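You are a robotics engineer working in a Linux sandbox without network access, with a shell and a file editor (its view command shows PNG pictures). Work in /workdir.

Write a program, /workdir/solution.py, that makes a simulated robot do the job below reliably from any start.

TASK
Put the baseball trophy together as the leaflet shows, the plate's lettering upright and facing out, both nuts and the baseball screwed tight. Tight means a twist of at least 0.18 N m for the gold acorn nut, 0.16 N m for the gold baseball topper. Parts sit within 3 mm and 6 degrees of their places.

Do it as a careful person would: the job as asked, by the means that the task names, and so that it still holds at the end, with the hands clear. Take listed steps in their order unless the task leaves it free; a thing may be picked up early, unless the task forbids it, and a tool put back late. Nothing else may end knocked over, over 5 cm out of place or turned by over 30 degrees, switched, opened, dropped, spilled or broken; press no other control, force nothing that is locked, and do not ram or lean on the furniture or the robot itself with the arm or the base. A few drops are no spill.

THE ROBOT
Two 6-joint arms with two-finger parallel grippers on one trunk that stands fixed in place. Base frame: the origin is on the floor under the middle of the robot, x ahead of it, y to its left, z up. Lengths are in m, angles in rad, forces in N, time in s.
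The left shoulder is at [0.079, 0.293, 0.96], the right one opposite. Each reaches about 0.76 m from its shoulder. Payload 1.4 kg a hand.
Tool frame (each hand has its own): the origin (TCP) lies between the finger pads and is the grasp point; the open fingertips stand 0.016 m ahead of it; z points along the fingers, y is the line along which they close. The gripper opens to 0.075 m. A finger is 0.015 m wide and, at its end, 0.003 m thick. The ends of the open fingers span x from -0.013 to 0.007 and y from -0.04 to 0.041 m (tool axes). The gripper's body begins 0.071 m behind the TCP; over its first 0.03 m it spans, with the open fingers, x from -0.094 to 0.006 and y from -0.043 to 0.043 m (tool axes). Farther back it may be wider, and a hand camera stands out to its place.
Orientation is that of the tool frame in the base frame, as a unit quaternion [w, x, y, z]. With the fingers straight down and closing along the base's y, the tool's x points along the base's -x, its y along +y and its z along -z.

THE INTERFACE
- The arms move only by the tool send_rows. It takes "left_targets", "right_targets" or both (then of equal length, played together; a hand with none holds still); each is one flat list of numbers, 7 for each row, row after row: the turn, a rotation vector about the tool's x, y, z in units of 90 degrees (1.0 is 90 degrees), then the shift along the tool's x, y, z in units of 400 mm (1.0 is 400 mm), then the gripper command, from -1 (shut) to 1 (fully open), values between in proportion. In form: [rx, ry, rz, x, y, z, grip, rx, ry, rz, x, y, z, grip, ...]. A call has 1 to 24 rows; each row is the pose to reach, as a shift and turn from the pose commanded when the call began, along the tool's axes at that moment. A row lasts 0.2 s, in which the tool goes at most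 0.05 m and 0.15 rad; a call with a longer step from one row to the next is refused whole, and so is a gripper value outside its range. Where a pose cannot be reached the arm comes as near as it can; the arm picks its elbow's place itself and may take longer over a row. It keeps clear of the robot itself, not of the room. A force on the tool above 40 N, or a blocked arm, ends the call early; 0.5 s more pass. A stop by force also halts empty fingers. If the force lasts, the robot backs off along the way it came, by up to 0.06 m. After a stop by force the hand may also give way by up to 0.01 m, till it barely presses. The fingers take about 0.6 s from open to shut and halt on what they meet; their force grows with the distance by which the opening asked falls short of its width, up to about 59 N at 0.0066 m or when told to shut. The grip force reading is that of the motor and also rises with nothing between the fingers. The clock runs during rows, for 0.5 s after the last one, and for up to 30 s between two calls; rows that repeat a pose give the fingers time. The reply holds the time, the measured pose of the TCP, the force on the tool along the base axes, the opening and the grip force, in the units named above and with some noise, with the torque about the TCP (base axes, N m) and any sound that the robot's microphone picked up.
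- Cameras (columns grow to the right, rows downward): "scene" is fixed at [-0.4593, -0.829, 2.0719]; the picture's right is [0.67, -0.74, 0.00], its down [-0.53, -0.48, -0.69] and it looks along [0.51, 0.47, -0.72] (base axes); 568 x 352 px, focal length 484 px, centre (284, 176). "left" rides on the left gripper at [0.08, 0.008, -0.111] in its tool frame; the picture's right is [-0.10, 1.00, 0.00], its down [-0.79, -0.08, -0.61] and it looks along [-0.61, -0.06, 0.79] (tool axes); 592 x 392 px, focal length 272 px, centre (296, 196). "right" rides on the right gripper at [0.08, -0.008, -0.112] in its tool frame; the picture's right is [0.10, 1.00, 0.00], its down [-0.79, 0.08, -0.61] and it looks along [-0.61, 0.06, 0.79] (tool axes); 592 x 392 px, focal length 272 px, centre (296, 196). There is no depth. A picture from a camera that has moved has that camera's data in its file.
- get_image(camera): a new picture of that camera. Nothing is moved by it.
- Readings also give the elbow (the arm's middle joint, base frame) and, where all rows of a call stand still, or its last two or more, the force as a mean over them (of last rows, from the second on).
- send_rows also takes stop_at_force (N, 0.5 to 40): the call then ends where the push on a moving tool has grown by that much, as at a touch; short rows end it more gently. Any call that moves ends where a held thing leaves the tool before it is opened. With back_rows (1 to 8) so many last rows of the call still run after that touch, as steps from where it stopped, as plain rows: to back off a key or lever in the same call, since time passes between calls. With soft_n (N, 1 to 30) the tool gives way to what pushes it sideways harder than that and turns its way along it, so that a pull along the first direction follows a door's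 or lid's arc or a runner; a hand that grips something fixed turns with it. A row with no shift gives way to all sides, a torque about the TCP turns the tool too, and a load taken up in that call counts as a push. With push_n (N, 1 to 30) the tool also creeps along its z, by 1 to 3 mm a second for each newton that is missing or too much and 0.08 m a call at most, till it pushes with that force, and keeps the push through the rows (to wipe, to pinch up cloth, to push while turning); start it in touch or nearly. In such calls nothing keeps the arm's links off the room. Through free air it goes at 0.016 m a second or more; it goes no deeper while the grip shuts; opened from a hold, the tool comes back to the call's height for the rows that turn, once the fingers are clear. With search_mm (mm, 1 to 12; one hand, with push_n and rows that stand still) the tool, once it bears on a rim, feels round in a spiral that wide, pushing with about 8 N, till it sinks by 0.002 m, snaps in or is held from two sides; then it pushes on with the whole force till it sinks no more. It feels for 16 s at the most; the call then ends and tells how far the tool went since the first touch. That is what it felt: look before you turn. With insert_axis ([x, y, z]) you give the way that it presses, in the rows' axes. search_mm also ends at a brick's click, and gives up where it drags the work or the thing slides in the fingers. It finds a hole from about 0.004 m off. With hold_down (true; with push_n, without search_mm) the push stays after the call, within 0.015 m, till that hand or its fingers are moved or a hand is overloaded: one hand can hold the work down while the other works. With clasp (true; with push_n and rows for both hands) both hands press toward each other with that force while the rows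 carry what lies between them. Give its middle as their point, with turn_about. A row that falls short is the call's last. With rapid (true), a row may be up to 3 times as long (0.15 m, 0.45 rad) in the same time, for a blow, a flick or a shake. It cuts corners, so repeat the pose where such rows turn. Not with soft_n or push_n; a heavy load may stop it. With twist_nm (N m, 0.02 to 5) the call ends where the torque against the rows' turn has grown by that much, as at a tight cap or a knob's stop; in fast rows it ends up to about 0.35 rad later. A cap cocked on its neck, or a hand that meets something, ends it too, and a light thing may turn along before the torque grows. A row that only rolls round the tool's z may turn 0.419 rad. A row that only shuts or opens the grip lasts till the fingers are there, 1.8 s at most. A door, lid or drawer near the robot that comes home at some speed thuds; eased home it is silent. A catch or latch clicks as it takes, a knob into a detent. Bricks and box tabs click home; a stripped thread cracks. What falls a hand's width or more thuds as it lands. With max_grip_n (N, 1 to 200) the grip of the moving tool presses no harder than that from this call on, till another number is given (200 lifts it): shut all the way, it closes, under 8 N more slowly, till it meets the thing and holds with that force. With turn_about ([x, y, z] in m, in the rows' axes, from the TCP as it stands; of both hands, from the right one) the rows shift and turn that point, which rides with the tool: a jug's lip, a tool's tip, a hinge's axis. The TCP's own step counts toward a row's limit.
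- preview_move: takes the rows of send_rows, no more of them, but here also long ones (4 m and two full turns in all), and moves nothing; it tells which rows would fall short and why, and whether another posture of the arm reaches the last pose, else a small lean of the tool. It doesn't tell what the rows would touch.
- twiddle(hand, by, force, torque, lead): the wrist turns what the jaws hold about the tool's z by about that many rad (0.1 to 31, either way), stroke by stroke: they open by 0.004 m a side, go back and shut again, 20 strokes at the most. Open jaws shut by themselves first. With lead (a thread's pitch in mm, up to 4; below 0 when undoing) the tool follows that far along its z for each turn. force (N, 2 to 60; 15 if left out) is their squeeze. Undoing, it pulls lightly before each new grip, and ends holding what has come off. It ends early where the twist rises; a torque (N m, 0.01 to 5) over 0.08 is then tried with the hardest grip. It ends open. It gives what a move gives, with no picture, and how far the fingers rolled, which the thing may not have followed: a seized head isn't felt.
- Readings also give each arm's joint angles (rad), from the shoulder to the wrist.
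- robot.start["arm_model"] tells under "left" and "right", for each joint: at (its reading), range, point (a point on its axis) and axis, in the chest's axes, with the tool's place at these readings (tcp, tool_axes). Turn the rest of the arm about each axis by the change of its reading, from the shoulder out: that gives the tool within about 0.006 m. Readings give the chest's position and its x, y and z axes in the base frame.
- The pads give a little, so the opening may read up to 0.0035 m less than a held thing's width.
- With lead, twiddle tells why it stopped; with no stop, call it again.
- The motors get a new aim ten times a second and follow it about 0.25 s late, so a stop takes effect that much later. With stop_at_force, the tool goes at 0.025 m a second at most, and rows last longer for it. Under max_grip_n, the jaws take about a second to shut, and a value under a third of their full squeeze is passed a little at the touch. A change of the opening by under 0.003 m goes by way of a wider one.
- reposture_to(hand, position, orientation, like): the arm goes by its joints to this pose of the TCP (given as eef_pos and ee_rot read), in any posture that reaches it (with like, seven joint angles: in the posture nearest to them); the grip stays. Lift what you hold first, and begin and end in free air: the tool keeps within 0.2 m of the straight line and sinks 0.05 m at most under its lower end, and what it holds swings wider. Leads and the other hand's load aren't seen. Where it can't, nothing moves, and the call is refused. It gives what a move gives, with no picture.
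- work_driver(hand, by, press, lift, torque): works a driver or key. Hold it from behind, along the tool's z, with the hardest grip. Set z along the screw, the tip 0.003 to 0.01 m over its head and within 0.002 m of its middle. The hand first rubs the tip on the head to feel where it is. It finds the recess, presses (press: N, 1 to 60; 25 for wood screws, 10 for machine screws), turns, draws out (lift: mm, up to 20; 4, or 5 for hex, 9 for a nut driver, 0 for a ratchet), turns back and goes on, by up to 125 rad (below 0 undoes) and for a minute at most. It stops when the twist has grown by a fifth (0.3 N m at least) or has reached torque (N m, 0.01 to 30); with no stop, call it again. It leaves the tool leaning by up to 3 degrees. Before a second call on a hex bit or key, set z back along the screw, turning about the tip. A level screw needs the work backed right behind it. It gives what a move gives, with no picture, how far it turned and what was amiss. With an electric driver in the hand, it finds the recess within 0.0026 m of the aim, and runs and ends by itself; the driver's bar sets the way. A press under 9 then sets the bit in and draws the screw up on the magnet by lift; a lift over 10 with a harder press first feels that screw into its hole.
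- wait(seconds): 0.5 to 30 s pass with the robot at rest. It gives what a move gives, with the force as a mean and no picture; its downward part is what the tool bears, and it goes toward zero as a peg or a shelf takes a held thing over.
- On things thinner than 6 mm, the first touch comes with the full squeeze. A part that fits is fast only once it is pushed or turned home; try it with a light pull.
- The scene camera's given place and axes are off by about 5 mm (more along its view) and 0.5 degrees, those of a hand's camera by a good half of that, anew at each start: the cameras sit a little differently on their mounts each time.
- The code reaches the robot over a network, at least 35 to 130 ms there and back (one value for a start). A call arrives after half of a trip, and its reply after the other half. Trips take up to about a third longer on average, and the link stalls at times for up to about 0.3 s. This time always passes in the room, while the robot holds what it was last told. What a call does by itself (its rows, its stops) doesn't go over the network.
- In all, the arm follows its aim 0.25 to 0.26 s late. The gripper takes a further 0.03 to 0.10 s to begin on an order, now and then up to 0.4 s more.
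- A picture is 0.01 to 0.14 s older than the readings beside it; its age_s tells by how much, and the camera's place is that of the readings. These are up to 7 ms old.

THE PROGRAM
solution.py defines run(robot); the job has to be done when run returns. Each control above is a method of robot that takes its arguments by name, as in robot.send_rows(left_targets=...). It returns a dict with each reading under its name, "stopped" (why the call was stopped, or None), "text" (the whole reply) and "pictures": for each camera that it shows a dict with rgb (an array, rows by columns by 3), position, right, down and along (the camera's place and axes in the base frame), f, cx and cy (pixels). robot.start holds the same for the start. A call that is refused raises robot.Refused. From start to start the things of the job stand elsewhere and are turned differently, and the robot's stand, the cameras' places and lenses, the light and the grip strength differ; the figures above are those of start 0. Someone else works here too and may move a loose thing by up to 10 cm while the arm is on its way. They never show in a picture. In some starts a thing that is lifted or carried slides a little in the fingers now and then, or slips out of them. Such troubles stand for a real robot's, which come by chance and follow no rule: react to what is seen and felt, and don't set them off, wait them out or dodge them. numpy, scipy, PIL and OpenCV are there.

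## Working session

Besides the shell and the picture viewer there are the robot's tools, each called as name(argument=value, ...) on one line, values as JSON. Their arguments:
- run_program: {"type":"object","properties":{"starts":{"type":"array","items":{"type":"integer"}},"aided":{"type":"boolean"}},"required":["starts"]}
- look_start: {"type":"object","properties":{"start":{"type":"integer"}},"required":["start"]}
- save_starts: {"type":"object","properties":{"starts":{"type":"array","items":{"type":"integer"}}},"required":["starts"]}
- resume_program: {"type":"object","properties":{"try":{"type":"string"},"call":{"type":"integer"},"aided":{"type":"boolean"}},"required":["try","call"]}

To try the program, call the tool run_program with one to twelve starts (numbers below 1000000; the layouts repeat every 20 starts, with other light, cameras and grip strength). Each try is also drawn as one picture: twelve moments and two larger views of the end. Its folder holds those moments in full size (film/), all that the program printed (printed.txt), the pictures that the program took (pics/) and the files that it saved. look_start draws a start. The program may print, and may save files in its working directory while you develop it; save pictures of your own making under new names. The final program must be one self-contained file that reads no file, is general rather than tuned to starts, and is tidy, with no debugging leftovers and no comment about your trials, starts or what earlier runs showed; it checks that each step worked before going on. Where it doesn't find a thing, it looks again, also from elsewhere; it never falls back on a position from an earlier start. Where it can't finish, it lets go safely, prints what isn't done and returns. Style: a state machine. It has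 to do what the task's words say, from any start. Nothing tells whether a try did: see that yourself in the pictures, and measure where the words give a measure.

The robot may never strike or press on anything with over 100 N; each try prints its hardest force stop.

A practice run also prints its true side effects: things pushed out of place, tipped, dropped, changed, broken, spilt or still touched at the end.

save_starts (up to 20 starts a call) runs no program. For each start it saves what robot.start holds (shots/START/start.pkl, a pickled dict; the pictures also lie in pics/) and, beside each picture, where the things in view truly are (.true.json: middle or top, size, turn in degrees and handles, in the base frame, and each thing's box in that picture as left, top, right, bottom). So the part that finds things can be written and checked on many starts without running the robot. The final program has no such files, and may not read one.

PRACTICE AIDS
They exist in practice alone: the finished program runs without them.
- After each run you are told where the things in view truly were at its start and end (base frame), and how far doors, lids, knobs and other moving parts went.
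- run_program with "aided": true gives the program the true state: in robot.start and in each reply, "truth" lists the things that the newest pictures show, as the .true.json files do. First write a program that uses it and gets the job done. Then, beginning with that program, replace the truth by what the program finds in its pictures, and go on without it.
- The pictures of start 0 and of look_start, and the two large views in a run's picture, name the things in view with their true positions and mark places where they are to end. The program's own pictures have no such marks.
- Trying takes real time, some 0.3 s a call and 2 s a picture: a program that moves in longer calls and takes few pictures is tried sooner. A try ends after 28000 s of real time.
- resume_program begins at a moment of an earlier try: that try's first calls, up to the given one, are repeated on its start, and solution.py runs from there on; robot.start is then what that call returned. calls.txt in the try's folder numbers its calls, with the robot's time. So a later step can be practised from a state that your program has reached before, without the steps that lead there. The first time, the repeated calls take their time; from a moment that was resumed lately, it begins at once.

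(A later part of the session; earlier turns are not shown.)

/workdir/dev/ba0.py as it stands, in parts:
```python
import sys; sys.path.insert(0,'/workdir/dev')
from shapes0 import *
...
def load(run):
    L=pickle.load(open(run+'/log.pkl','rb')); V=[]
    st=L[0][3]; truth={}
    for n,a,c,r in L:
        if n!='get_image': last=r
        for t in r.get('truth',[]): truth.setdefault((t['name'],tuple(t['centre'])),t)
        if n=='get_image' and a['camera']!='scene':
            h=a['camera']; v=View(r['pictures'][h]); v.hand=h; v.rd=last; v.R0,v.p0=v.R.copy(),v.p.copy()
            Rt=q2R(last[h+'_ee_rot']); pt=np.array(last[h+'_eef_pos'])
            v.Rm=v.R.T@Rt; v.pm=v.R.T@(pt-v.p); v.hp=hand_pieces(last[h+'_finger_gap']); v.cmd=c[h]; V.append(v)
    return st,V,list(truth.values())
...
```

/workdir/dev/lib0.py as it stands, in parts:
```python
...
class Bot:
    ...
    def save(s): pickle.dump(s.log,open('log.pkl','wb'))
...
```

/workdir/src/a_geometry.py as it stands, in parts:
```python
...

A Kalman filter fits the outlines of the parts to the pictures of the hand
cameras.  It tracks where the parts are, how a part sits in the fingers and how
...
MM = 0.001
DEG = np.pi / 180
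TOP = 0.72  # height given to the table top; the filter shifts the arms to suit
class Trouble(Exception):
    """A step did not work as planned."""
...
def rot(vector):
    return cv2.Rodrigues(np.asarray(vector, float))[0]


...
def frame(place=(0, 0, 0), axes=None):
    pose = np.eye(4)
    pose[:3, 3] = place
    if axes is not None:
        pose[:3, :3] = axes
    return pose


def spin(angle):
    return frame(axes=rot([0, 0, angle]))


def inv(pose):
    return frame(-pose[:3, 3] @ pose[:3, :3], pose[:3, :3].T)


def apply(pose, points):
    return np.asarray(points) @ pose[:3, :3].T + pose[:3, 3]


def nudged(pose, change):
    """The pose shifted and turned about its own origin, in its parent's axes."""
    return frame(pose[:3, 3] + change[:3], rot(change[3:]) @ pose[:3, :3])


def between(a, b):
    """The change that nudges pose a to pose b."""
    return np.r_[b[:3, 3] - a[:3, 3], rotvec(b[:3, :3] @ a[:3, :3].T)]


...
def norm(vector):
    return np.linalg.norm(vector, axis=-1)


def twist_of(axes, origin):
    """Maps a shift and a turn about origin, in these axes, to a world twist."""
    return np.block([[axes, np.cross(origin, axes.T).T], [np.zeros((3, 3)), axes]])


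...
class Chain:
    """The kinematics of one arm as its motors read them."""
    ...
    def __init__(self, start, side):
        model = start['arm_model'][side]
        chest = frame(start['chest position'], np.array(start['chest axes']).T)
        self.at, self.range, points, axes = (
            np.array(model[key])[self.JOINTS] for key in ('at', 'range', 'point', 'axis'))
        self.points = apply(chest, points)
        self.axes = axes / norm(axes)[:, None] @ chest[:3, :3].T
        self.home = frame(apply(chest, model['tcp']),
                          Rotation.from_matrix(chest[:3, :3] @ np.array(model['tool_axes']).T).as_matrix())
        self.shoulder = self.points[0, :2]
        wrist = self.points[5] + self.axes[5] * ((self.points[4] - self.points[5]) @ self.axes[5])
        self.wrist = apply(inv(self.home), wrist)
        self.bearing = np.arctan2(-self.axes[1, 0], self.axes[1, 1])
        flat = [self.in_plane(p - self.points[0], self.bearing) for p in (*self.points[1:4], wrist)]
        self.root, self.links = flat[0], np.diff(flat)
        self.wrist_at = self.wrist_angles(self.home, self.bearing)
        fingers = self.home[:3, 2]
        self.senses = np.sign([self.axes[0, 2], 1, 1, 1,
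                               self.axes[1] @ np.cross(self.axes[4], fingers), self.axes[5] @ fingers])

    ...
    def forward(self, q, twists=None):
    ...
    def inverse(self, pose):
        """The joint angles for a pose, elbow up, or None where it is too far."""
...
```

View /workdir/tmp/a.png

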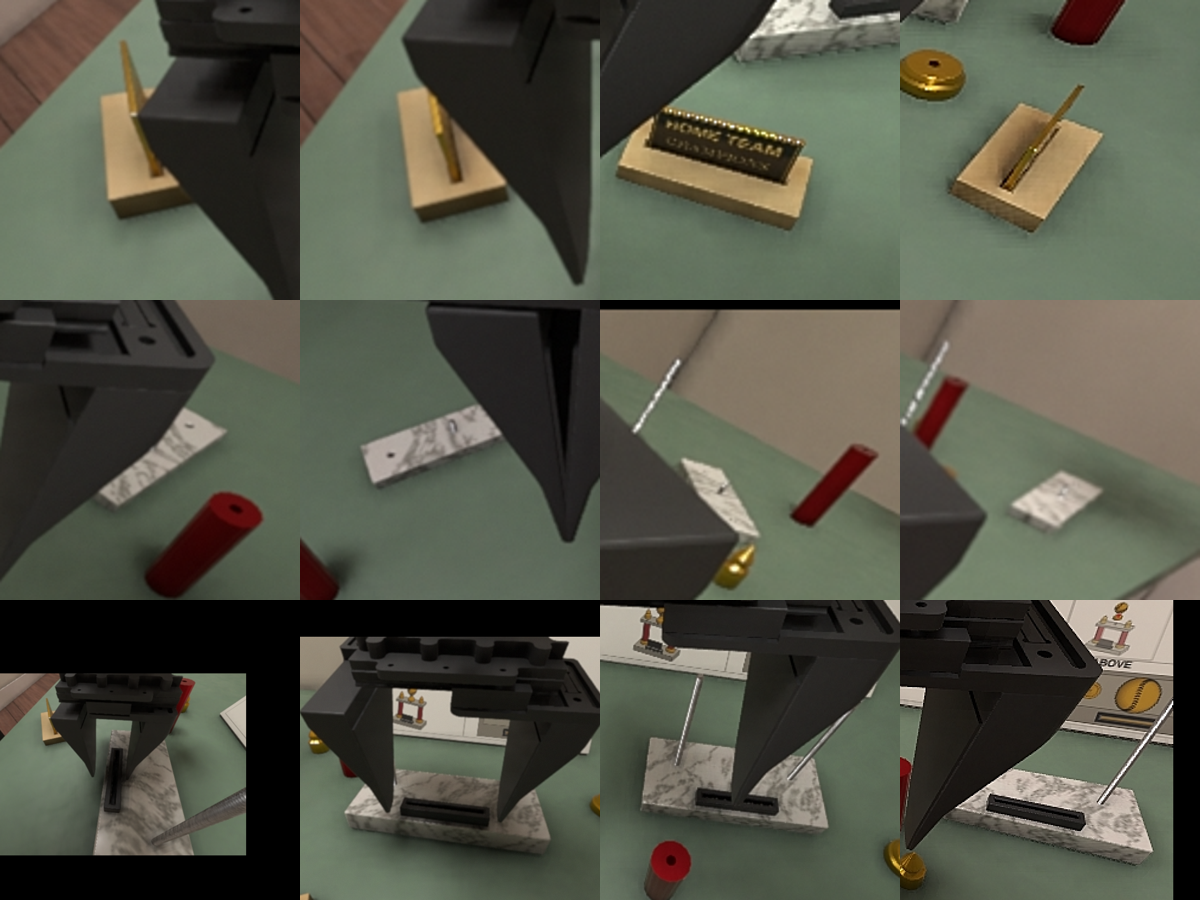

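```bash
cd /workdir/src && cat > b_shapes.py <<'E'
from a_geometry import *
# ------------------------------------------------------------------ shapes

TABLE, GOLD, RED, STONE, DARK, WOOD, STEEL, FINGER, HIDDEN = range(9)


class Piece:
    """A convex piece of one colour; traced tells if its outline is measured."""

    def __init__(self, corners, colour, traced=True, coarse=None):
        self.corners, self.colour, self.traced = np.array(corners, float) * MM, colour, traced
        hull = ConvexHull(self.corners if coarse is None else np.array(coarse) * MM)
        self.planes = np.unique(np.round(hull.equations, 6), axis=0)
        self.middle = (self.corners.min(0) + self.corners.max(0)) / 2
        self.radius = norm(self.corners - self.middle).max()
        self.faces = hull.points[hull.simplices]

    def skin(self):
        """Points spread over the surface."""
        steps = int(self.radius / 0.0025) + 2
        weights = [(a, b, steps - a - b) for a in range(steps + 1) for b in range(steps + 1 - a)]
        points = (np.array(weights) / steps @ self.faces).reshape(-1, 3)
        return points[np.unique(np.round(points / 0.005), axis=0, return_index=True)[1]]


def box(xs, ys, zs, colour, traced=True):
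    return Piece(list(itertools.product(xs, ys, zs)), colour, traced)


def lathe(profile, colour, at=(0, 0), traced=True):
    def corners(count):
        return [(at[0] + r * np.cos(a), at[1] + r * np.sin(a), z)
                for r, z in profile for a in np.arange(count) * 2 * np.pi / count]
    return Piece(corners(48), colour, traced, corners(16))


def both(half):
    return -half, half

D=dict(bx=95,by=42.5,bz=24,hx=41,hy=8,hz=35,hc=-30,rx=62,ry=10,rr=3,rz=151,
 r0=21,rz1=8,r2=18.4,rz2=11,r3=16.5,rz3=15, cr=15,cz=85, sx=85,sy=26,sz=12,
 n0=13.3,nz1=16.6,n2=8.5,nz2=20.8,n3=8.5,nz3=24,nz4=40, t0=19.5,tz1=9.3,t2=6.5,tz2=23.3,tr=27,tc=59.5, kx=45,ky=22,kz=13,px=35,py=1.5,pz=40,
 fx=6.5,fz=15,fxt=-4,ft0=2.2,fzk=-14,ft1=6,fxk=-30,fzu=-54,ft2=23,fxu=-68,fy=0)

def finger(side, g):
    tip = [(g.fx, 0, g.fz), (g.fx, g.ft0, g.fz), (g.fxt, 0, g.fz), (g.fxt, g.ft0, g.fz)]
    knee = [(g.fx, 0, g.fzk), (g.fx, g.ft1, g.fzk), (g.fxk, 0, g.fzk)]
    root = [(g.fx, 0, g.fzu), (g.fx, g.ft2, g.fzu), (g.fxu, 0, g.fzu)]
    return [Piece([(x, side * (y + g.fy), z) for x, y, z in corners], FINGER) for corners in (tip + knee, knee + root)]

def make_shapes(D):
    g=type('o',(),D)
    return {
    'base': [box(both(g.bx), both(g.by), (0, g.bz), STONE), box(both(g.hx), (g.hc-g.hy, g.hc+g.hy), (g.bz, g.hz), DARK)]
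            + [lathe([(g.rr, g.bz), (g.rr, g.rz-1), (g.rr-1, g.rz)], STEEL, (x, g.ry)) for x in both(g.rx)],
    'block': [box(both(g.kx), both(g.ky), (0, g.kz), WOOD)],
    'plate': [box(both(g.px), both(g.py), (0, g.pz), GOLD)],
    'ring': [lathe([(g.r0, 0), (g.r0, g.rz1), (g.r2, g.rz2)], GOLD), lathe([(g.r2, g.rz2), (g.r3, g.rz3)], GOLD)],
    'column': [lathe([(g.cr, 0), (g.cr, g.cz)], RED)],
    'slab': [box(both(g.sx), both(g.sy), (0, g.sz), STONE), lathe([(3, g.sz), (3, 26)], STEEL, traced=False)],
    'nut': [lathe([(g.n0, 0), (g.n0, g.nz1), (g.n2, g.nz2)], GOLD), lathe([(g.n2, g.nz2), (g.n3, g.nz3), (0.5, g.nz4)], GOLD)],
    'topper': [lathe([(g.t0, 0), (g.t0, g.tz1), (g.t2, g.tz2)], GOLD), lathe([(g.t2, g.tz2), (g.t2, 36)], GOLD, traced=False),
               lathe([(g.tr * np.sin(a), g.tc - g.tr * np.cos(a)) for a in np.linspace(0.2, 3.05, 15)], GOLD)],
    'finger+': finger(1,g), 'finger-': finger(-1,g),
    }
SHAPES = make_shapes(D)


def hand_shape(gap):
    """The gripper with its camera and wrist in the tool frame, a little too large."""
    pieces = [box((-97, 10), both(52), (-200, -66), HIDDEN, False)]
    for side in both(1):
        inner = side * (gap / 2 / MM - 1)
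        tip = [(x, inner + side * y, 16) for x in (-6, 8) for y in (0, 5)]
        knee = [(8, inner, -14), (8, inner + side * 9, -14), (-35, inner, -14), (-35, inner + side * 4, -14)]
        root = [(x, inner + side * y, z) for x, y, z in
                [(8, 26, -52), (8, 26, -72), (8, 0, -72), (-92, 0, -72), (-92, 26, -72)]]
        pieces += [Piece(tip + knee, HIDDEN, False), Piece(knee + root, HIDDEN, False)]
    return pieces


CAMERA_BOX = box((0, 112), both(36), (-175, -88), HIDDEN, False)


class Thing:
    """Something with a shape and a pose in its parent (None, an arm or a thing)."""

    def __init__(self, kind, pose, parent=None, pieces=None):
        self.kind, self.local, self.parent = kind, pose, parent
        self.pieces = pieces or SHAPES[kind]
        self.slot = None
        self.misses = 0

    def pose(self):
        return self.local if self.parent is None else self.parent.pose() @ self.local

    def place(self):
        return self.pose()[:3, 3]

    def change(self, delta):
        self.local = nudged(self.local, delta)

    def twists(self, size):
        """How the world pose moves with each state of the filter."""
        twists = np.zeros((6, size)) if self.parent is None else self.parent.twists(size)
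        if self.slot is not None:
            axes = np.eye(3) if self.parent is None else self.parent.pose()[:3, :3]
            twists[:, self.slot] = twist_of(axes, self.place())
        return twists
E
cat > c_view.py <<'E'
from b_shapes import *
# ---------------------------------------------------------------- pictures

# Hues as log(red / green) and log(blue / green), less those of the table.
HUES = np.array([[0, 0], [0.42, -1.1], [1.7, 0.1], [0.17, 0.1], [0.17, 0.1], [0.3, -0.17]] + [[0.17, 0.1]] * 3)
TINTS = np.exp(np.insert(HUES, 1, 0, axis=1))
TINTS /= norm(TINTS)[:, None]
MODE = ['out']


def ramp(value, low, high):
    return np.clip((value - low) / (high - low), 0, 1)


def rows_of(table, chosen):
    return {key: column[chosen] for key, column in table.items()}


class View:
    """One picture, with a map for each colour and the pose of its camera."""

    def __init__(self, picture):
        self.pose, self.focal = np.eye(4), picture['f']
        self.centre = np.array([picture['cx'], picture['cy']]) - 0.5
        image = picture['rgb'].astype(np.float32)
        self.size = np.array(image.shape[1::-1])
        logs = np.log(cv2.GaussianBlur(image, (0, 0), 0.8) + 6)
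        a, b, light = logs[..., 0] - logs[..., 1], logs[..., 2] - logs[..., 1], logs[..., 1]
        table = (a + b < -0.12) & (a < 0) & (b > -0.45) & (light > 3.7)
        if table.sum() < 500:
            raise Trouble('the camera does not see the table')
        for _ in range(3):
            a0, b0 = np.median(a[table]), np.median(b[table])
            table = (np.hypot(a - a0, b - b0) < 0.06) & (light > 3.7)
        self.image = (image / np.exp([a0, 0, b0])).astype(np.float32)
        a, b, light = a - a0, b - b0, np.exp(light - np.median(light[table]))
        red = ramp(a, 0.55, 0.8) * ramp(b, -0.55, -0.35)
        gold = ramp(-b, 0.25, 0.5) * (1 - red)
        wood = ramp(a, 0.15, 0.25) * ramp(-b, 0, 0.08) * (1 - gold) * (1 - red)
        green = (1 - ramp(0.85 * a + 0.5 * b, 0.06, 0.13)) * (1 - gold) * ramp(light, 0.15, 0.3)
        grey = np.clip(1 - red - gold - wood - green, 0, 1)
        dark = (1 - ramp(light, 0.45, 0.65)) * (1 - red) * (1 - gold)
        self.maps = np.stack([green, gold, red, grey * ramp(light, 0.25, 0.45), dark, wood, grey, dark])
        # What may lie just outside a piece of each colour.
        self.beside = np.stack([1 - green, (1 - gold) * (1 - dark), (1 - red) * (1 - dark), green,
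                                1 - dark, green, green, 1 - dark])

    def project(self, points):
        seen = apply(inv(self.pose), points)
        depth = seen[..., 2]
        return self.focal * seen[..., :2] / np.maximum(depth, 1e-3)[..., None] + self.centre, depth

    def rays(self, pixels):
        return np.c_[(pixels - self.centre) / self.focal, np.ones(len(pixels))] @ self.pose[:3, :3].T

    def ground(self, pixel, height):
        ray = self.rays(np.array([pixel]))[0]
        return self.pose[:3, 3] + ray * (height - self.pose[2, 3]) / min(ray[2], -1e-3)

    def within(self, pixels, border=3):
        return ((pixels > border) & (pixels < self.size - 1 - border)).all(-1)

    def read(self, maps, colour, pixels):
        x, y = np.moveaxis(np.clip(np.rint(pixels), 0, self.size - 1).astype(int), -1, 0)
        return maps[colour, y, x]

    def cast(self, things, pixels):
        """The depth, the number and the colour of the piece that each pixel shows."""
        rays = self.rays(pixels)
        depth, number, colour = np.full(len(rays), np.inf), np.full(len(rays), -1), np.full(len(rays), TABLE)
        lengths = (rays * rays).sum(1)
        for i, thing in enumerate(things):
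            back = inv(thing.pose())
            eye, local = apply(back, self.pose[:3, 3]), rays @ back[:3, :3].T
            for j, piece in enumerate(thing.pieces):
                way = piece.middle - eye
                near = np.flatnonzero(way @ way - (local @ way) ** 2 / lengths < piece.radius ** 2)
                slope = local[near] @ piece.planes[:, :3].T + 1e-12
                steps = -(piece.planes[:, :3] @ eye + piece.planes[:, 3]) / slope
                enter = np.where(slope < 0, steps, -np.inf).max(1)
                hit = (enter < np.where(slope > 0, steps, np.inf).min(1)) & (enter > 0) & (enter < depth[near])
                depth[near[hit]], number[near[hit]], colour[near[hit]] = enter[hit], 10 * i + j, piece.colour
        return depth, number, colour

    def contour(self, piece, pose):
        """Points along a piece's outline: pixels, normals, depths and places on the piece."""
        pixels, depth = self.project(apply(pose, piece.corners))
        if depth.min() < 0.03:
            return np.zeros((0, 11))
        a = cv2.convexHull(pixels.astype(np.float32), returnPoints=False)[:, 0]
        b = np.roll(a, -1)
        sides = pixels[b] - pixels[a]
        lengths = norm(sides) + 1e-9
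        ends = np.r_[0, np.cumsum(lengths)]
        spacing = min(3, ends[-1] / 24)
        along = np.arange(spacing / 2, ends[-1], spacing)
        k = np.searchsorted(ends, along) - 1
        a, b, share = a[k], b[k], ((along - ends[k]) / lengths[k])[:, None]
        pixels = pixels[a] + share * sides[k]
        share = share * depth[a, None] / (share * depth[a, None] + (1 - share) * depth[b, None])
        places = np.c_[depth, piece.corners]
        return np.c_[pixels, sides[k, ::-1] * [1, -1] / lengths[k, None], places[a] + share * (places[b] - places[a]), a, b, share]

    def outline(self, things):
        """The stretches of outline that should show against another colour."""
        found = [np.zeros((0, 13))]
        for i, thing in enumerate(things):
            pose = thing.pose()
            for j, piece in enumerate(thing.pieces):
                if piece.traced:
                    points = self.contour(piece, pose)
                    found.append(np.c_[points, np.tile([10 * i + j, piece.colour], (len(points), 1))])
        found = np.vstack(found)
        found = found[self.within(found[:, :2])]
        edges = dict(pixel=found[:, :2], normal=found[:, 2:4], point=found[:, 5:8], abw=found[:, 8:11], number=found[:,-2].astype(int),
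                     thing=found[:, -2].astype(int) // 10, colour=found[:, -1].astype(int))
        u, n, inside = edges['pixel'], edges['normal'], edges['colour']
        t = n[:, ::-1] * [-1, 1]
        probes = np.vstack([u - 0.7 * n, u - 2 * n + t, u + n, u + 2.5 * n + t, u + 2.5 * n - t])
        depth, number, colour = (column.reshape(5, -1) for column in self.cast(things, probes))
        clear = (number[0] == found[:, -2]) & (colour[1] == inside) & (depth[3] > found[:, 4] - 0.01)
        clear &= (colour[2] != inside) & (colour[2] == colour[3]) & (colour[3] == colour[4]) & (colour[2] < FINGER)
        clear &= (colour[2] == TABLE) | ~np.isin(inside, (STONE, STEEL, WOOD))
        return rows_of(edges, clear & (colour[2] != DARK))

    def best_shift(self, edges, reach, step=1):
        """The shift in pixels at which an outline agrees most with the picture."""
        edges = rows_of(edges, slice(None, None, len(edges['pixel']) // 150 + 1))
        grid = np.arange(-int(reach / step), int(reach / step) + 1) * step
        shifts = np.stack(np.meshgrid(grid, grid), -1).reshape(-1, 1, 2)
        u, n, colour = edges['pixel'] + shifts, edges['normal'], edges['colour']
        score = (self.read(self.maps, colour, u - 1.5 * n) * self.read(self.beside, colour, u + 2.5 * n)).mean(1)
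        best = (score - 0.03 * norm(shifts[:, 0]) / reach).argmax()
        return shifts[best, 0], score[best]

    def measure(self, edges, reach, shift=0):
        """Finds each edge point along its normal, to a fraction of a pixel."""
        steps = np.arange(-reach - 3, reach + 3.01, 0.5)
        u, n, colour = edges['pixel'] + shift, edges['normal'], edges['colour']
        if not len(u):
            return dict(edges, found=u)
        lines = u[:, None] + steps[:, None] * n[:, None]
        t = (n[:, ::-1] * [-1, 1])[:, None]
        profile = sum(cv2.remap(self.image, (lines + k * t).astype(np.float32), None, cv2.INTER_LINEAR,
                                borderMode=cv2.BORDER_REPLICATE) for k in (-1, 0, 1)) / 3
        inner, outer = (self.read(maps, colour[:, None], lines) for maps in (self.maps, self.beside))
        likely = np.maximum(inner[:, :-12], inner[:, 2:-10]) * np.maximum(outer[:, 12:], outer[:, 10:-2])
        # The edge is where the background's share rises most, however the piece is shaded.
        tint, behind = TINTS[colour], np.where(np.isin(colour, (GOLD, RED))[:, None], TINTS[STONE], TINTS[TABLE])
        mix = behind - (behind * tint).sum(1)[:, None] * tint
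        if MODE[0]=='in':
            behind=TINTS[TABLE]; mix = -(tint - (behind * tint).sum(1)[:, None] * behind)
        mix[np.isin(colour, (DARK, FINGER))] = 1
        signal = (profile * (mix / norm(mix)[:, None])[:, None]).sum(2)
        slope = np.lib.stride_tricks.sliding_window_view(signal, 9, axis=1) @ [-.3, -.7, -1, -.7, 0, .7, 1, .7, .3]
        slope, rows = slope[:, 2:-2], np.arange(len(u))
        k = (slope * (likely + 0.05))[:, 1:-1].argmax(1) + 1
        for _ in range(2):
            k = k + (slope[rows, k + 1] > slope[rows, k]) - (slope[rows, k - 1] > slope[rows, k]) * 1
            k = np.clip(k, 1, slope.shape[1] - 2)
        before, peak, after = slope[rows, k - 1], slope[rows, k], slope[rows, k + 1]
        offset = steps[6 + k] + 0.25 * (after - before) / np.maximum(2 * peak - before - after, 1e-6)
        good = (peak >= np.maximum(before, after)) & (likely[rows, k] > 0.4) & (peak > 6)
        return rows_of(dict(edges, found=u + offset[:, None] * n), good)

    def mask(self, pieces, pose, mask=None):
        mask = np.zeros(self.size[::-1], np.uint8) if mask is None else mask
        for piece in pieces:
            pixels, depth = self.project(apply(pose, piece.corners[apply(inv(self.pose) @ pose, piece.corners)[:, 2] > 0.005]))
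            if len(depth) > 2:
                cv2.fillConvexPoly(mask, cv2.convexHull(np.rint(pixels * 8).astype(np.int32)), 1, shift=3)
        return mask
E
cat > d_world.py <<'E'
from c_view import *
# --------------------------------------------------------------- the filter

SLACK = np.array([3.2, 0.8, 0.3, 0.3, 1.0, 0.8]) * MM  # play between motor and link
WOBBLE = np.array([1 * MM] * 3 + [0.2 * DEG] * 3)  # what the arm model leaves over
STANDING = np.array([0.03, 0.03, 0.1 * MM, 0.05 * DEG, 0.05 * DEG, 0.3])


class ArmModel:
    """Where a hand and its camera truly are, given the motors' angles."""

    DOUBT = np.r_[[0.04] * 6, [0.012] * 3, [0.015] * 3, WOBBLE, [0.003] * 3, [0.005] * 3, [0.3] * 8]

    def __init__(self, start, side):
        self.side, self.chain = side, Chain(start, side)
        self.q, self.sense, self.gap = self.chain.at.copy(), np.zeros(6), start[side + '_finger_gap']
        self.given_mount = inv(self.chain.home) @ self.camera_as_read(start['pictures'][side])
        self.mount, self.stand = self.given_mount, frame(self.chain.points[0])
        self.offsets, self.wobble, self.blur = np.zeros(6), np.zeros(6), np.zeros(8)
        self.q_seen, self.slot = self.q, None

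    @staticmethod
    def camera_as_read(picture):
        axes = np.c_[picture['right'], picture['down'], picture['along']]
        return frame(picture['position'], Rotation.from_matrix(axes).as_matrix())

    def pose(self, q=None):
        link = self.q - SLACK * self.sense if q is None else q
        return nudged(self.stand @ frame(-self.chain.points[0]) @ self.chain.forward(link + self.offsets), self.wobble)

    def solve(self, pose):
        """The joint angles that truly bring the tool to a pose, or None."""
        q = self.chain.inverse(frame(self.chain.points[0]) @ inv(self.stand) @ nudged(pose, -self.wobble))
        return None if q is None else q - self.offsets

    def change(self, delta):
        self.offsets = self.offsets + delta[:6]
        self.stand = nudged(self.stand, delta[6:12])
        self.wobble = self.wobble + delta[12:18]
        self.mount = nudged(self.mount, delta[18:24])
        self.blur = self.blur + delta[24:]

    def twists(self, size, camera=False):
        twists, pose = np.zeros((6, size)), self.pose()
        own = [self.chain.twists(self.q + self.offsets), twist_of(np.eye(3), self.stand[:3, 3]),
               twist_of(np.eye(3), pose[:3, 3]), camera * twist_of(pose[:3, :3], (pose @ self.mount)[:3, 3])]
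        twists[:, self.slot[:24]] = np.hstack(own)
        return twists

    def fingers(self):
        return [Thing(kind, frame((0, side * self.gap / 2, 0)), self) for kind, side in (('finger+', 1), ('finger-', -1))]

    def hand(self):
        return Thing('hand', np.eye(4), self, hand_shape(self.gap))


class World:
    """A Kalman filter over the errors of the arms and the poses of the things."""

    def __init__(self, arms):
        self.arms, self.things, self.members, self.cov = arms, [], [], np.zeros((0, 0))
        for arm in arms:
            self.enrol(arm, arm.DOUBT)

    def enrol(self, member, doubt):
        member.slot = len(self.cov) + np.arange(len(doubt))
        self.cov = np.pad(self.cov, (0, len(doubt)))
        self.members.append(member)
        self.loosen(member.slot, doubt)

    def loosen(self, slot, doubt):
        self.cov[slot, slot] += np.square(doubt)

    def put(self, thing, pose, parent, doubt):
        """Starts a thing afresh at a pose in the world, carried by parent."""
        thing.parent, thing.local, thing.misses = parent, pose if parent is None else inv(parent.pose()) @ pose, 0
        if thing.slot is None:
            self.enrol(thing, np.zeros(6))
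        if thing not in self.things:
            self.things.append(thing)
        self.cov[thing.slot] = self.cov[:, thing.slot] = 0
        self.loosen(thing.slot, doubt)

    def age(self, arm):
        """Forgets as much of the arm's wobble as it has moved since its last picture."""
        keep, slot = 0.97 * np.exp(-(norm(arm.q - arm.q_seen) / 0.6) ** 2), arm.slot[12:18]
        arm.wobble, arm.q_seen = arm.wobble * keep, arm.q
        self.cov[slot] *= keep
        self.cov[:, slot] *= keep
        self.loosen(slot, WOBBLE * np.sqrt(1 - keep ** 2))

    def linearise(self, arm, view, things, edges):
        """How far each edge point moves along its normal with each state."""
        size = len(self.cov)
        camera, jacobian = arm.twists(size, True), np.zeros((len(edges['pixel']), size))
        for i in np.unique(edges['thing']):
            own = edges['thing'] == i
            points, n = apply(things[i].pose(), edges['point'][own]), edges['normal'][own]
            seen = apply(inv(view.pose), points)
            pull = np.c_[n, -(n * seen[:, :2]).sum(1) / seen[:, 2]] * view.focal / seen[:, 2:] @ view.pose[:3, :3].T
            jacobian[own] = np.c_[pull, np.cross(points, pull)] @ (things[i].twists(size) - camera)
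        jacobian[np.arange(len(jacobian)), arm.slot[24:][edges['colour']]] = 1
        return jacobian

    def spread(self, arm, view, things, edges):
        jacobian = self.linearise(arm, view, things, edges)
        return np.sqrt(((jacobian @ self.cov) * jacobian).sum(1))

    def solve(self, arm, view, things, edges, moved, scatter):
        """One robust step of the update; moved sums up the steps so far."""
        jacobian = self.linearise(arm, view, things, edges)
        miss = ((edges['pixel'] - edges['found']) * edges['normal']).sum(1) + arm.blur[edges['colour']]
        # Neighbouring points err alike, so a long outline counts for less per point.
        trust = 1 / (0.4 + np.bincount(edges['number'])[edges['number']] / 100)
        step = np.zeros(len(moved))
        for widen in (6, 3, 1.5, 1, 1):
            weight = trust / (1 + ((miss + jacobian @ step) / (scatter * widen)) ** 2) / max(1, scatter) ** 2
            gain = np.eye(len(moved)) + self.cov @ (jacobian.T * weight @ jacobian)
            step = -np.linalg.solve(gain, self.cov @ (jacobian.T @ (weight * miss)) + moved)
        self.shift(step)
        moved += step
        view.pose = arm.pose() @ arm.mount
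        edges['miss'] = miss + jacobian @ step
        return gain

    def shift(self, step):
        for member in self.members:
            member.change(step[member.slot])

    def rough_fit(self, arm, view, things, moved):
        """Brings a camera that is still far off within a few pixels."""
        edges = view.outline(things)
        edges = rows_of(edges, np.array([things[i].parent is not arm for i in edges['thing']], bool))
        if len(edges['pixel']) < 30:
            return False
        reach = min(48, 3 * np.percentile(self.spread(arm, view, things, edges), 20))
        if reach < 7:
            return True
        tries = []
        for roll in np.linspace(-1, 1, 9) * reach / 400:
            turned = (edges['pixel'] - view.centre) @ rot([0, 0, roll])[:2, :2] + view.centre
            shift, score = view.best_shift(dict(edges, pixel=turned), reach, 2 + (reach > 20))
            tries.append((score, turned + shift))
        score, edges['found'] = max(tries, key=lambda one: one[0])
        if score > 0.25:
            self.solve(arm, view, things, edges, moved, 4)
        return score > 0.25

    def fit(self, arm, view, things, fresh=()):
        """Fits the things to a picture; returns the share of each outline that was found."""
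        view.pose, moved = arm.pose() @ arm.mount, np.zeros(len(self.cov))
        if not fresh and not self.rough_fit(arm, view, things, moved):
            return {}
        for reach in (5, 4, 3, 2, 2):
            edges = view.outline(things)
            shifts, keep = np.zeros_like(edges['pixel']), np.zeros(len(edges['pixel']), bool)
            expected = np.bincount(edges['thing'], minlength=len(things))
            for i in np.flatnonzero(expected >= 10):
                own = edges['thing'] == i
                shifts[own], score = view.best_shift(rows_of(edges, own), 8 if reach > 3 else 1)
                keep[own] = score > 0.3 and (things[i] in fresh or not fresh)
            edges = view.measure(rows_of(edges, keep), reach, shifts[keep] * (reach > 3))
            if len(edges['pixel']) < 10:
                self.shift(-moved)
                view.pose = arm.pose() @ arm.mount
                return {}
            gain = self.solve(arm, view, things, edges, moved, 1.5 if reach > 3 else 0.6)
        self.cov = np.linalg.solve(gain, self.cov)
        self.cov = (self.cov + self.cov.T) / 2
        view.edges, view.things = edges, things
        found = np.bincount(edges['thing'][abs(edges['miss']) < 1], minlength=len(things))
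        return {thing: found[i] / expected[i] for i, thing in enumerate(things) if expected[i] >= 20}
E
cd /workdir && cat > dev/util.py <<'E'
import sys; sys.path[:0]=['/workdir/src','/workdir/dev']
import pickle, numpy as np, cv2
from PIL import Image
np.set_printoptions(linewidth=220,suppress=True,precision=2)
KIND={'marble trophy base':'base','gold foot ring':'ring','red column':'column','marble top slab':'slab','gold acorn nut':'nut','gold baseball topper':'topper','slotted block':'block','lettered plate':'plate'}
def draw(rgb,view,things=None,sc=2,crop=None):
    im=cv2.resize(rgb,None,fx=sc,fy=sc,interpolation=cv2.INTER_CUBIC)
    def dot(u,c):
        x,y=int((u[0]+.5)*sc),int((u[1]+.5)*sc)
        if 0<=x<im.shape[1] and 0<=y<im.shape[0]: im[y:y+1+(sc>3),x:x+1+(sc>3)]=c
    for u in view.outline(things or view.things)['pixel']: dot(u,(0,255,255))
    if hasattr(view,'edges'):
        for u in view.edges['found']: dot(u,(255,0,255))
    if crop: im=im[crop[1]*sc:crop[3]*sc,crop[0]*sc:crop[2]*sc]
    return np.ascontiguousarray(im[::-1,::-1])
def sheet(ims,cols,path):
    w=max(i.shape[1] for i in ims);h=max(i.shape[0] for i in ims); M=Image.new('RGB',(w*cols,h*((len(ims)+cols-1)//cols)))
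    for k,i in enumerate(ims): M.paste(Image.fromarray(i),(k%cols*w,k//cols*h))
    M.save(path)
E
cat > tmp/t8.py <<'E'
import sys; sys.path.insert(0,'/workdir/dev')
from util import *
from d_world import *
import time
run=sys.argv[1]; MODE[0]=sys.argv[2]
L=pickle.load(open('runs/%s/log.pkl'%run,'rb')); st=L[0][3]
arms={h:ArmModel(st,h) for h in ('left','right')}; W=World(list(arms.values()))
truth={}
for n,a,c,r in L:
    for t in r.get('truth',[]): truth.setdefault((t['name'],tuple(t['centre'])),t)
for t in truth.values():
    if t['name'] in KIND and 'plate' not in t['name']:
        x=Thing(KIND[t['name']],None); x.true=np.array(t['centre'][:2]); W.put(x,frame([*t['centre'][:2],TOP])@spin(t['yaw']*DEG),None,STANDING*[.1,.1,1,1,1,.1])
ims=[]; res=[]
for i,(n,a,c,r) in enumerate(L):
    if n!='get_image': last=r; continue
    h=a['camera']
    if h=='scene': continue
    arm=arms[h]; pic=r['pictures'][h]; t0=time.time()
    arm.q=arm.chain.inverse(arm.camera_as_read(pic)@inv(arm.given_mount)); arm.gap=last[h+'_finger_gap']
    arm.sense=np.tanh((arm.chain.inverse(frame(*c[h]))-arm.q)/.003)
    W.age(arm); T0=arm.pose(); v=View(pic); s=W.fit(arm,v,W.things+[arm.hand()])
    if not s: print(i,h,'none'); continue
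    d=between(T0,arm.pose()); res.append(np.c_[v.edges['miss'],v.edges['colour']])
    if len(sys.argv)>3: print(i,h,'%.2fs'%(time.time()-t0),d[:3]*1000,d[3:]/DEG,len(v.edges['miss']),'%.2f'%np.median(abs(v.edges['miss'])),' '.join('%s%.0f'%(k.kind[0],x*10) for k,x in s.items()))
    if i%9==0: ims.append(draw(pic['rgb'],v,sc=2))
A=np.vstack(res); print({int(c):(int((A[:,1]==c).sum()),round(np.median(abs(A[A[:,1]==c,0])),2)) for c in np.unique(A[:,1])})
for a in arms.values(): print(a.blur, between(a.given_mount,a.mount)*1000)
print([(t.kind,np.round((t.place()[:2]-t.true)*1000,1).tolist()) for t in W.things])
sheet(ims[:1],1,'tmp/a.png')
E
python3 tmp/t8.py 008_start2 out v; python3 tmp/t8.py 008_start2 in
```

```text
5 right 0.40s [3.58 0.9  3.67] [-0.08 -1.29  1.57] 182 0.13 r10 c9 s9
7 right 0.23s [ 0.49  0.27 -1.01] [-0.04 -0.08  0.02] 176 0.12 r10 c9 s9
9 right 0.21s [ 0.29  0.36 -0.43] [-0.07 -0.03  0.01] 159 0.13 r10 c9 s8
11 right 0.32s [ 0.32  2.08 -5.82] [-1.34 -0.61 -0.03] 280 0.22 n9 b7 b8
13 right 0.23s [ 2.92  0.98 -1.63] [ 0.08 -0.07  0.15] 252 0.20 n9 t10 b8 b8
15 right 0.25s [-0.67 -2.24  0.19] [-0.    0.12  0.1 ] 343 0.18 c9 n10 t10 b8 b9
17 right 0.25s [-0.56 -0.83 -0.26] [-0.01 -0.03  0.05] 331 0.16 c10 n9 t9 b8 b9
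20 right 0.27s [ 0.3  -0.16  0.59] [-0.   -0.06 -0.05] 332 0.17 c10 n10 t10 b8 b9
22 right 0.24s [ 0.65  0.65 -0.76] [ 0.03 -0.09  0.01] 214 0.22 n9 t10 b7 b9
24 right 0.24s [-0.53 -0.43 -0.17] [-0.05 -0.04 -0.09] 234 0.16 r10 c10 t10 b7 b10
26 right 0.24s [ 0.63 -0.6  -1.79] [ 0.02 -0.15 -0.04] 211 0.22 r10 n9 b6 b8
28 right 0.24s [-0.54 -0.26  0.59] [-0.05  0.03  0.06] 297 0.17 n9 t10 b7 b8
30 right 0.28s [0.17 0.07 0.02] [-0.01  0.04  0.  ] 297 0.20 n10 t10 b7 b8
32 right 0.32s [-0.29  1.19 -0.18] [ 0.08 -0.13 -0.18] 230 0.19 r9 s10 n8 t10 b5 b10
34 right 0.28s [ 0.34 -0.32 -0.44] [-0.15  0.03 -0.  ] 236 0.24 r10 n9 t10 b7 b9
36 right 0.27s [-0.67 -0.02 -0.13] [ 0.01 -0.01  0.08] 330 0.16 r10 c10 n10 t9 b8 b10
38 right 0.24s [ 0.28 -0.12  0.01] [-0.04  0.03 -0.01] 222 0.23 n10 b7 b10
41 right 0.26s [-0.04  0.29  0.25] [0.01 0.   0.06] 215 0.22 n9 b7 b10
43 right 0.23s [-0.2  -0.18 -0.47] [0.01 0.09 0.  ] 211 0.13 r10 c10 n10 t9 b7
45 right 0.27s [0.1  0.27 0.1 ] [ 0.04 -0.   -0.04] 281 0.17 r10 n9 b7 b10
47 right 0.25s [-0.46  0.31 -0.25] [ 0.06 -0.03  0.1 ] 132 0.12 r10 t9 b7
49 right 0.24s [-0.04  0.42 -0.5 ] [ 0.15 -0.1  -0.11] 163 0.14 r9 r10 n9 b7 b6
52 right 0.27s [ 0.02 -0.09 -0.3 ] [-0.05 -0.07 -0.01] 184 0.18 r9 r10 n10 b6 b9
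54 right 0.23s [-0.44  0.2   0.01] [-0.    0.03  0.09] 133 0.14 r10 t9 b7
56 right 0.29s [ 0.49 -0.04 -0.5 ] [ 0.11  0.04 -0.02] 243 0.19 r10 r10 n10 b7 b8
58 right 0.26s [ 0.06 -0.34  0.04] [-0.06 -0.02  0.05] 283 0.20 c10 n9 t9 b7 b9
60 right 0.32s [-0.56 -0.27 -0.49] [0.04 0.01 0.01] 298 0.21 r9 c10 r10 n9 t10 b6 b8
63 right 0.33s [ 0.21 -0.4  -0.34] [ 0.04 -0.02 -0.  ] 306 0.22 r10 c10 r10 n10 t10 b6 b8
66 left 0.42s [ 7.99 -4.78 -7.06] [-3.4   1.06 -0.61] 207 0.17 r10 c10 n8 t9 b7
68 left 0.27s [-0.23 -0.17  0.29] [ 0.02 -0.01 -0.05] 187 0.12 r10 c10 n8 t9 b7
70 left 0.28s [-0.1   0.1  -0.15] [-0.03 -0.02  0.  ] 184 0.12 r10 c10 n8 t8 b7
72 left 0.29s [-4.79 -3.52  2.91] [-0.01  0.02  0.32] 139 0.20 c10 s10 n8 t9
74 left 0.26s [-0.33  0.56 -0.28] [-0.    0.06 -0.06] 195 0.16 r10 c10 n7 t9 b9
76 left 0.26s [0.14 1.5  2.08] [ 0.17 -0.18  0.1 ] 268 0.21 n8 t9 b9 b10
78 left 0.25s [1.08 0.82 0.32] [ 0.32 -0.11 -0.12] 277 0.22 n8 t9 b8 b10
81 left 0.29s [-0.03 -0.15  0.09] [-0.03  0.05 -0.02] 279 0.20 n8 t8 b8 b10
83 left 0.27s [ 0.14 -0.08  0.5 ] [-0.    0.08  0.03] 247 0.23 t10 b8 b8
85 left 0.24s [ 0.84  0.53 -1.4 ] [ 0.2  -0.15  0.03] 252 0.22 t10 b7 b9
87 left 0.24s [ 0.29  0.13 -0.14] [ 0.06 -0.1  -0.03] 174 0.16 r10 n8 t10 b10
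89 left 0.25s [ 0.37 -0.04 -0.71] [ 0.03 -0.08  0.07] 274 0.17 t10 b9 b10
92 left 0.27s [-0.3   0.    0.09] [ 0.07  0.   -0.05] 279 0.17 t10 b10 b10
94 left 0.27s [ 0.18 -0.12 -0.31] [-0.06  0.13 -0.1 ] 235 0.14 r10 c9 n8 t9 b7
96 left 0.22s [ 0.2  -0.13 -0.94] [ 0.06 -0.04 -0.  ] 65 0.20 t9
98 left 0.25s [0.17 0.23 0.33] [-0.17  0.   -0.05] 158 0.19 n10 b7 b8
100 left 0.26s [ 0.86  0.48 -0.84] [ 0.25 -0.29  0.19] 116 0.17 c10 t10
103 left 0.24s [-0.5  -0.05  0.4 ] [ 0.01 -0.03 -0.  ] 117 0.15 c10 t10
105 left 0.28s [ 0.51  0.76 -0.21] [ 0.04 -0.08 -0.05] 300 0.17 r10 c9 n8 t10 b9 b8
107 left 0.24s [-0.45 -0.59  0.01] [-0.09 -0.01  0.03] 102 0.16 n8 t9
109 left 0.24s [-0.01 -0.4   0.23] [-0.07  0.04  0.06] 53 0.10 b9
111 left 0.26s [ 0.23  0.16 -0.22] [-0.08  0.07 -0.01] 203 0.16 r10 c9 n8 t10 b10
114 left 0.26s [ 0.25 -0.64 -0.34] [-0.01  0.06 -0.16] 205 0.20 r10 c9 n8 t9 b10
116 left 0.25s [ 0.86  0.72 -0.37] [-0.01 -0.14  0.04] 156 0.25 n8 b8 b9
118 left 0.25s [0.02 0.49 0.21] [-0.1   0.06  0.11] 144 0.28 t10 b9 b10
120 left 0.23s [-0.74 -0.38  0.  ] [-0.11 -0.15  0.02] 150 0.16 r10 c9 n9 t10
122 left 0.26s [ 0.22  0.52 -0.15] [ 0.06  0.01 -0.05] 119 0.11 r10 n10 t10
125 left 0.27s [0.31 0.02 0.05] [-0.05 -0.03 -0.  ] 127 0.16 r10 n10 t10
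{1: (4631, np.float64(0.19)), 2: (1096, np.float64(0.1)), 3: (2563, np.float64(0.27)), 4: (954, np.float64(0.24)), 5: (2112, np.float64(0.13)), 6: (631, np.float64(0.11))}
[ 0.   -0.14 -0.55 -0.46 -0.53  0.09  0.43  0.  ] [-4.52  1.16 -3.45  1.65 -1.76 -0.25]
[ 0.   -0.16 -0.57 -0.59 -0.65  0.11  0.3   0.  ] [-2.07  4.91 -0.76 -4.74  0.31 -2.05]
[('ring', [-0.1, -0.4]), ('column', [0.1, -0.4]), ('ring', [-0.7, -0.3]), ('column', [0.2, 0.7]), ('slab', [0.3, 0.6]), ('nut', [0.2, 0.1]), ('nut', [0.1, -0.5]), ('topper', [-0.2, 0.8]), ('block', [-0.2, -0.4]), ('base', [-0.1, 0.0])]
{1: (4523, np.float64(0.22)), 2: (1087, np.float64(0.2)), 3: (2216, np.float64(0.22)), 4: (898, np.float64(0.29)), 5: (2083, np.float64(0.14)), 6: (545, np.float64(0.17))}
[ 0.   -0.4  -0.87 -0.82 -0.49 -0.33 -0.87  0.  ] [-3.93  1.12 -3.25  1.03 -0.72 -0.29]
[ 0.   -0.42 -0.84 -1.14 -0.59 -0.25 -1.39  0.  ] [-3.18  4.91 -0.3  -5.07  3.38 -2.14]
[('ring', [0.2, -0.1]), ('column', [0.6, -0.2]), ('ring', [-0.9, -0.4]), ('column', [0.1, -0.7]), ('slab', [0.2, -0.1]), ('nut', [0.0, 0.8]), ('nut', [0.4, -1.6]), ('topper', [-0.1, 2.2]), ('block', [-0.6, 0.0]), ('base', [-0.3, 0.0])]
```

```bash
cd /workdir && python3 - <<'E'
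s=open('src/d_world.py').read()
s=s.replace("""            for i in np.flatnonzero(expected >= 10):
                own = edges['thing'] == i
                shifts[own], score = view.best_shift(rows_of(edges, own), 8 if reach > 3 else 1)
""","""            spread = self.spread(arm, view, things, edges)
            for i in np.flatnonzero(expected >= 10):
                own = edges['thing'] == i
                search = np.clip(3 * spread[own].max(), 5, 16) if reach > 3 else 1
                shifts[own], score = view.best_shift(rows_of(edges, own), search)
""")
open('src/d_world.py','w').write(s)
E
cat > dev/shapefit.py <<'E'
from util import *
import b_shapes
from d_world import *
class Dims:
    def __init__(s,keys): s.keys=keys; s.remake()
    def remake(s):
        S=make_shapes(D)
        for k in S: SHAPES[k][:]=S[k]
    def derive(s):
        s.d={}
        for k in s.keys:
            Q=dict(D); Q[k]+=.05; S=make_shapes(Q)
            s.d[k]={n:[(a.corners-b.corners)/.05 for a,b in zip(S[n],SHAPES[n])] for n in S}
    def change(s,delta):
        for k,x in zip(s.keys,delta): D[k]+=x
        for n,ps in SHAPES.items():
            for j,p in enumerate(ps): p.corners=p.corners+sum(s.d[k][n][j]*x for k,x in zip(s.keys,delta))
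class FitWorld(World):
    def __init__(s,arms,dims,cov):
        s.arms,s.things,s.members,s.cov=arms,[],[],np.zeros((0,0)); s.dims=dims; s.enrol(dims,np.zeros(len(cov))); s.cov[:]=cov
        for a in arms: s.enrol(a,a.DOUBT)
    def linearise(s,arm,view,things,edges):
        Jm=World.linearise(s,arm,view,things,edges)
        for num in np.unique(edges['number']):
            m=edges['number']==num; t=things[num//10]; j=num%10; T=t.pose()
            seen=apply(inv(view.pose)@T,edges['point'][m]); n=edges['normal'][m]
            pull=np.c_[n,-(n*seen[:,:2]).sum(1)/seen[:,2]]*view.focal/seen[:,2:]@view.pose[:3,:3].T@T[:3,:3]
            a,b,w=edges['abw'][m].T; a=a.astype(int); b=b.astype(int)
            for f,k in enumerate(s.dims.keys):
                dv=s.dims.d[k][t.kind][j]
                if dv.any(): Jm[m,f]=(((1-w[:,None])*dv[a]+w[:,None]*dv[b])*pull).sum(1)
        return Jm
E
cat > tmp/t9.py <<'E'
import sys; sys.path.insert(0,'/workdir/dev')
from shapefit import *
keys=['fx','fz','fxt','ft0','fzk','ft1','fxk','ft2','fxu','fy']; dims=Dims(keys); dims.derive()
sets=[]
for run in ['006_start16']+['008_start%d'%s for s in (2,3,6,10,14)]:
    L=pickle.load(open('runs/%s/log.pkl'%run,'rb')); st=L[0][3]
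    for h in ('left','right'):
        ps=[]
        for n,a,c,r in L:
            if n!='get_image': last=r
            elif a['camera']==h: ps.append((r['pictures'][h],last[h+'_finger_gap']))
        if ps: sets.append((st,h,ps[:5]))
    del L
for s in range(20):
    st=pickle.load(open('shots/%d/start.pkl'%s,'rb'))
    for h in ('left','right'): sets.append((st,h,[(st['pictures'][h],st[h+'_finger_gap'])]))
for rep in range(3):
    cov=np.diag(np.array([1,1,3,1,3,2,5,4,8,.3])**2.); M=[]; ims=[]; R=[]
    for st,h,ps in sets:
        arm=ArmModel(st,h); W=FitWorld([arm],dims,cov); ok=0
        for pic,gap in ps:
            arm.gap=gap; 
            try: v=View(pic)
            except Trouble: continue
            F=arm.fingers(); s=W.fit(arm,v,F+[Thing('hand',np.eye(4),arm,[box((-97,30),both(80),(-90,-45),HIDDEN,False)])],F)
            if s: ok=1; R.append((np.median(abs(v.edges['miss'])),np.mean(list(s.values())))); ims.append(draw(pic['rgb'],v,sc=3,crop=(130,150,460,330)))
        cov=W.cov[:len(keys),:len(keys)]; dims.remake()
        if ok: M.append(np.r_[between(arm.given_mount,arm.mount)[:3]*1000,arm.blur[7],h=='left'])
    M=np.array(M); print({k:round(D[k],2) for k in keys},np.sqrt(np.diag(cov)),len(M),M.mean(0),M.std(0),np.percentile(R,[10,50,90],axis=0).T,M[M[:,4]==1].mean(0))
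sheet([ims[0],ims[12]],1,'tmp/a.png')
E
python3 tmp/t9.py
```

```text
{'fx': np.float64(7.53), 'fz': np.float64(12.5), 'fxt': np.float64(-3.58), 'ft0': np.float64(2.57), 'fzk': np.float64(-13.85), 'ft1': np.float64(7.25), 'fxk': np.float64(-28.22), 'ft2': np.float64(23.5), 'fxu': np.float64(-68.0), 'fy': np.float64(-0.61)} [0.39 0.4  0.44 0.05 0.44 0.06 1.52 2.07 8.   0.04] 52 [-0.19  0.47  0.73 -0.06  0.5 ] [2.56 2.31 2.15 0.11 0.5 ] [[0.07 0.11 0.27]
 [0.76 0.98 1.  ]] [-0.56 -0.01  1.53 -0.08  1.  ]
{'fx': np.float64(7.66), 'fz': np.float64(12.04), 'fxt': np.float64(-3.41), 'ft0': np.float64(2.59), 'fzk': np.float64(-14.86), 'ft1': np.float64(7.41), 'fxk': np.float64(-28.38), 'ft2': np.float64(24.6), 'fxu': np.float64(-68.0), 'fy': np.float64(-0.62)} [0.39 0.4  0.45 0.05 0.48 0.07 1.7  3.18 8.   0.04] 52 [ 0.2   0.47 -0.01 -0.08  0.5 ] [2.56 2.31 2.34 0.14 0.5 ] [[0.06 0.11 0.27]
 [0.72 0.98 1.  ]] [-0.2  -0.02  0.89 -0.09  1.  ]
{'fx': np.float64(7.71), 'fz': np.float64(12.01), 'fxt': np.float64(-3.36), 'ft0': np.float64(2.58), 'fzk': np.float64(-14.48), 'ft1': np.float64(7.29), 'fxk': np.float64(-27.88), 'ft2': np.float64(23.64), 'fxu': np.float64(-68.0), 'fy': np.float64(-0.62)} [0.39 0.4  0.45 0.05 0.47 0.07 1.68 3.39 8.   0.04] 52 [ 0.21  0.47 -0.15 -0.07  0.5 ] [2.53 2.32 2.13 0.14 0.5 ] [[0.06 0.11 0.28]
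 [0.85 0.98 1.  ]] [-0.17 -0.01  0.66 -0.09  1.  ]
```

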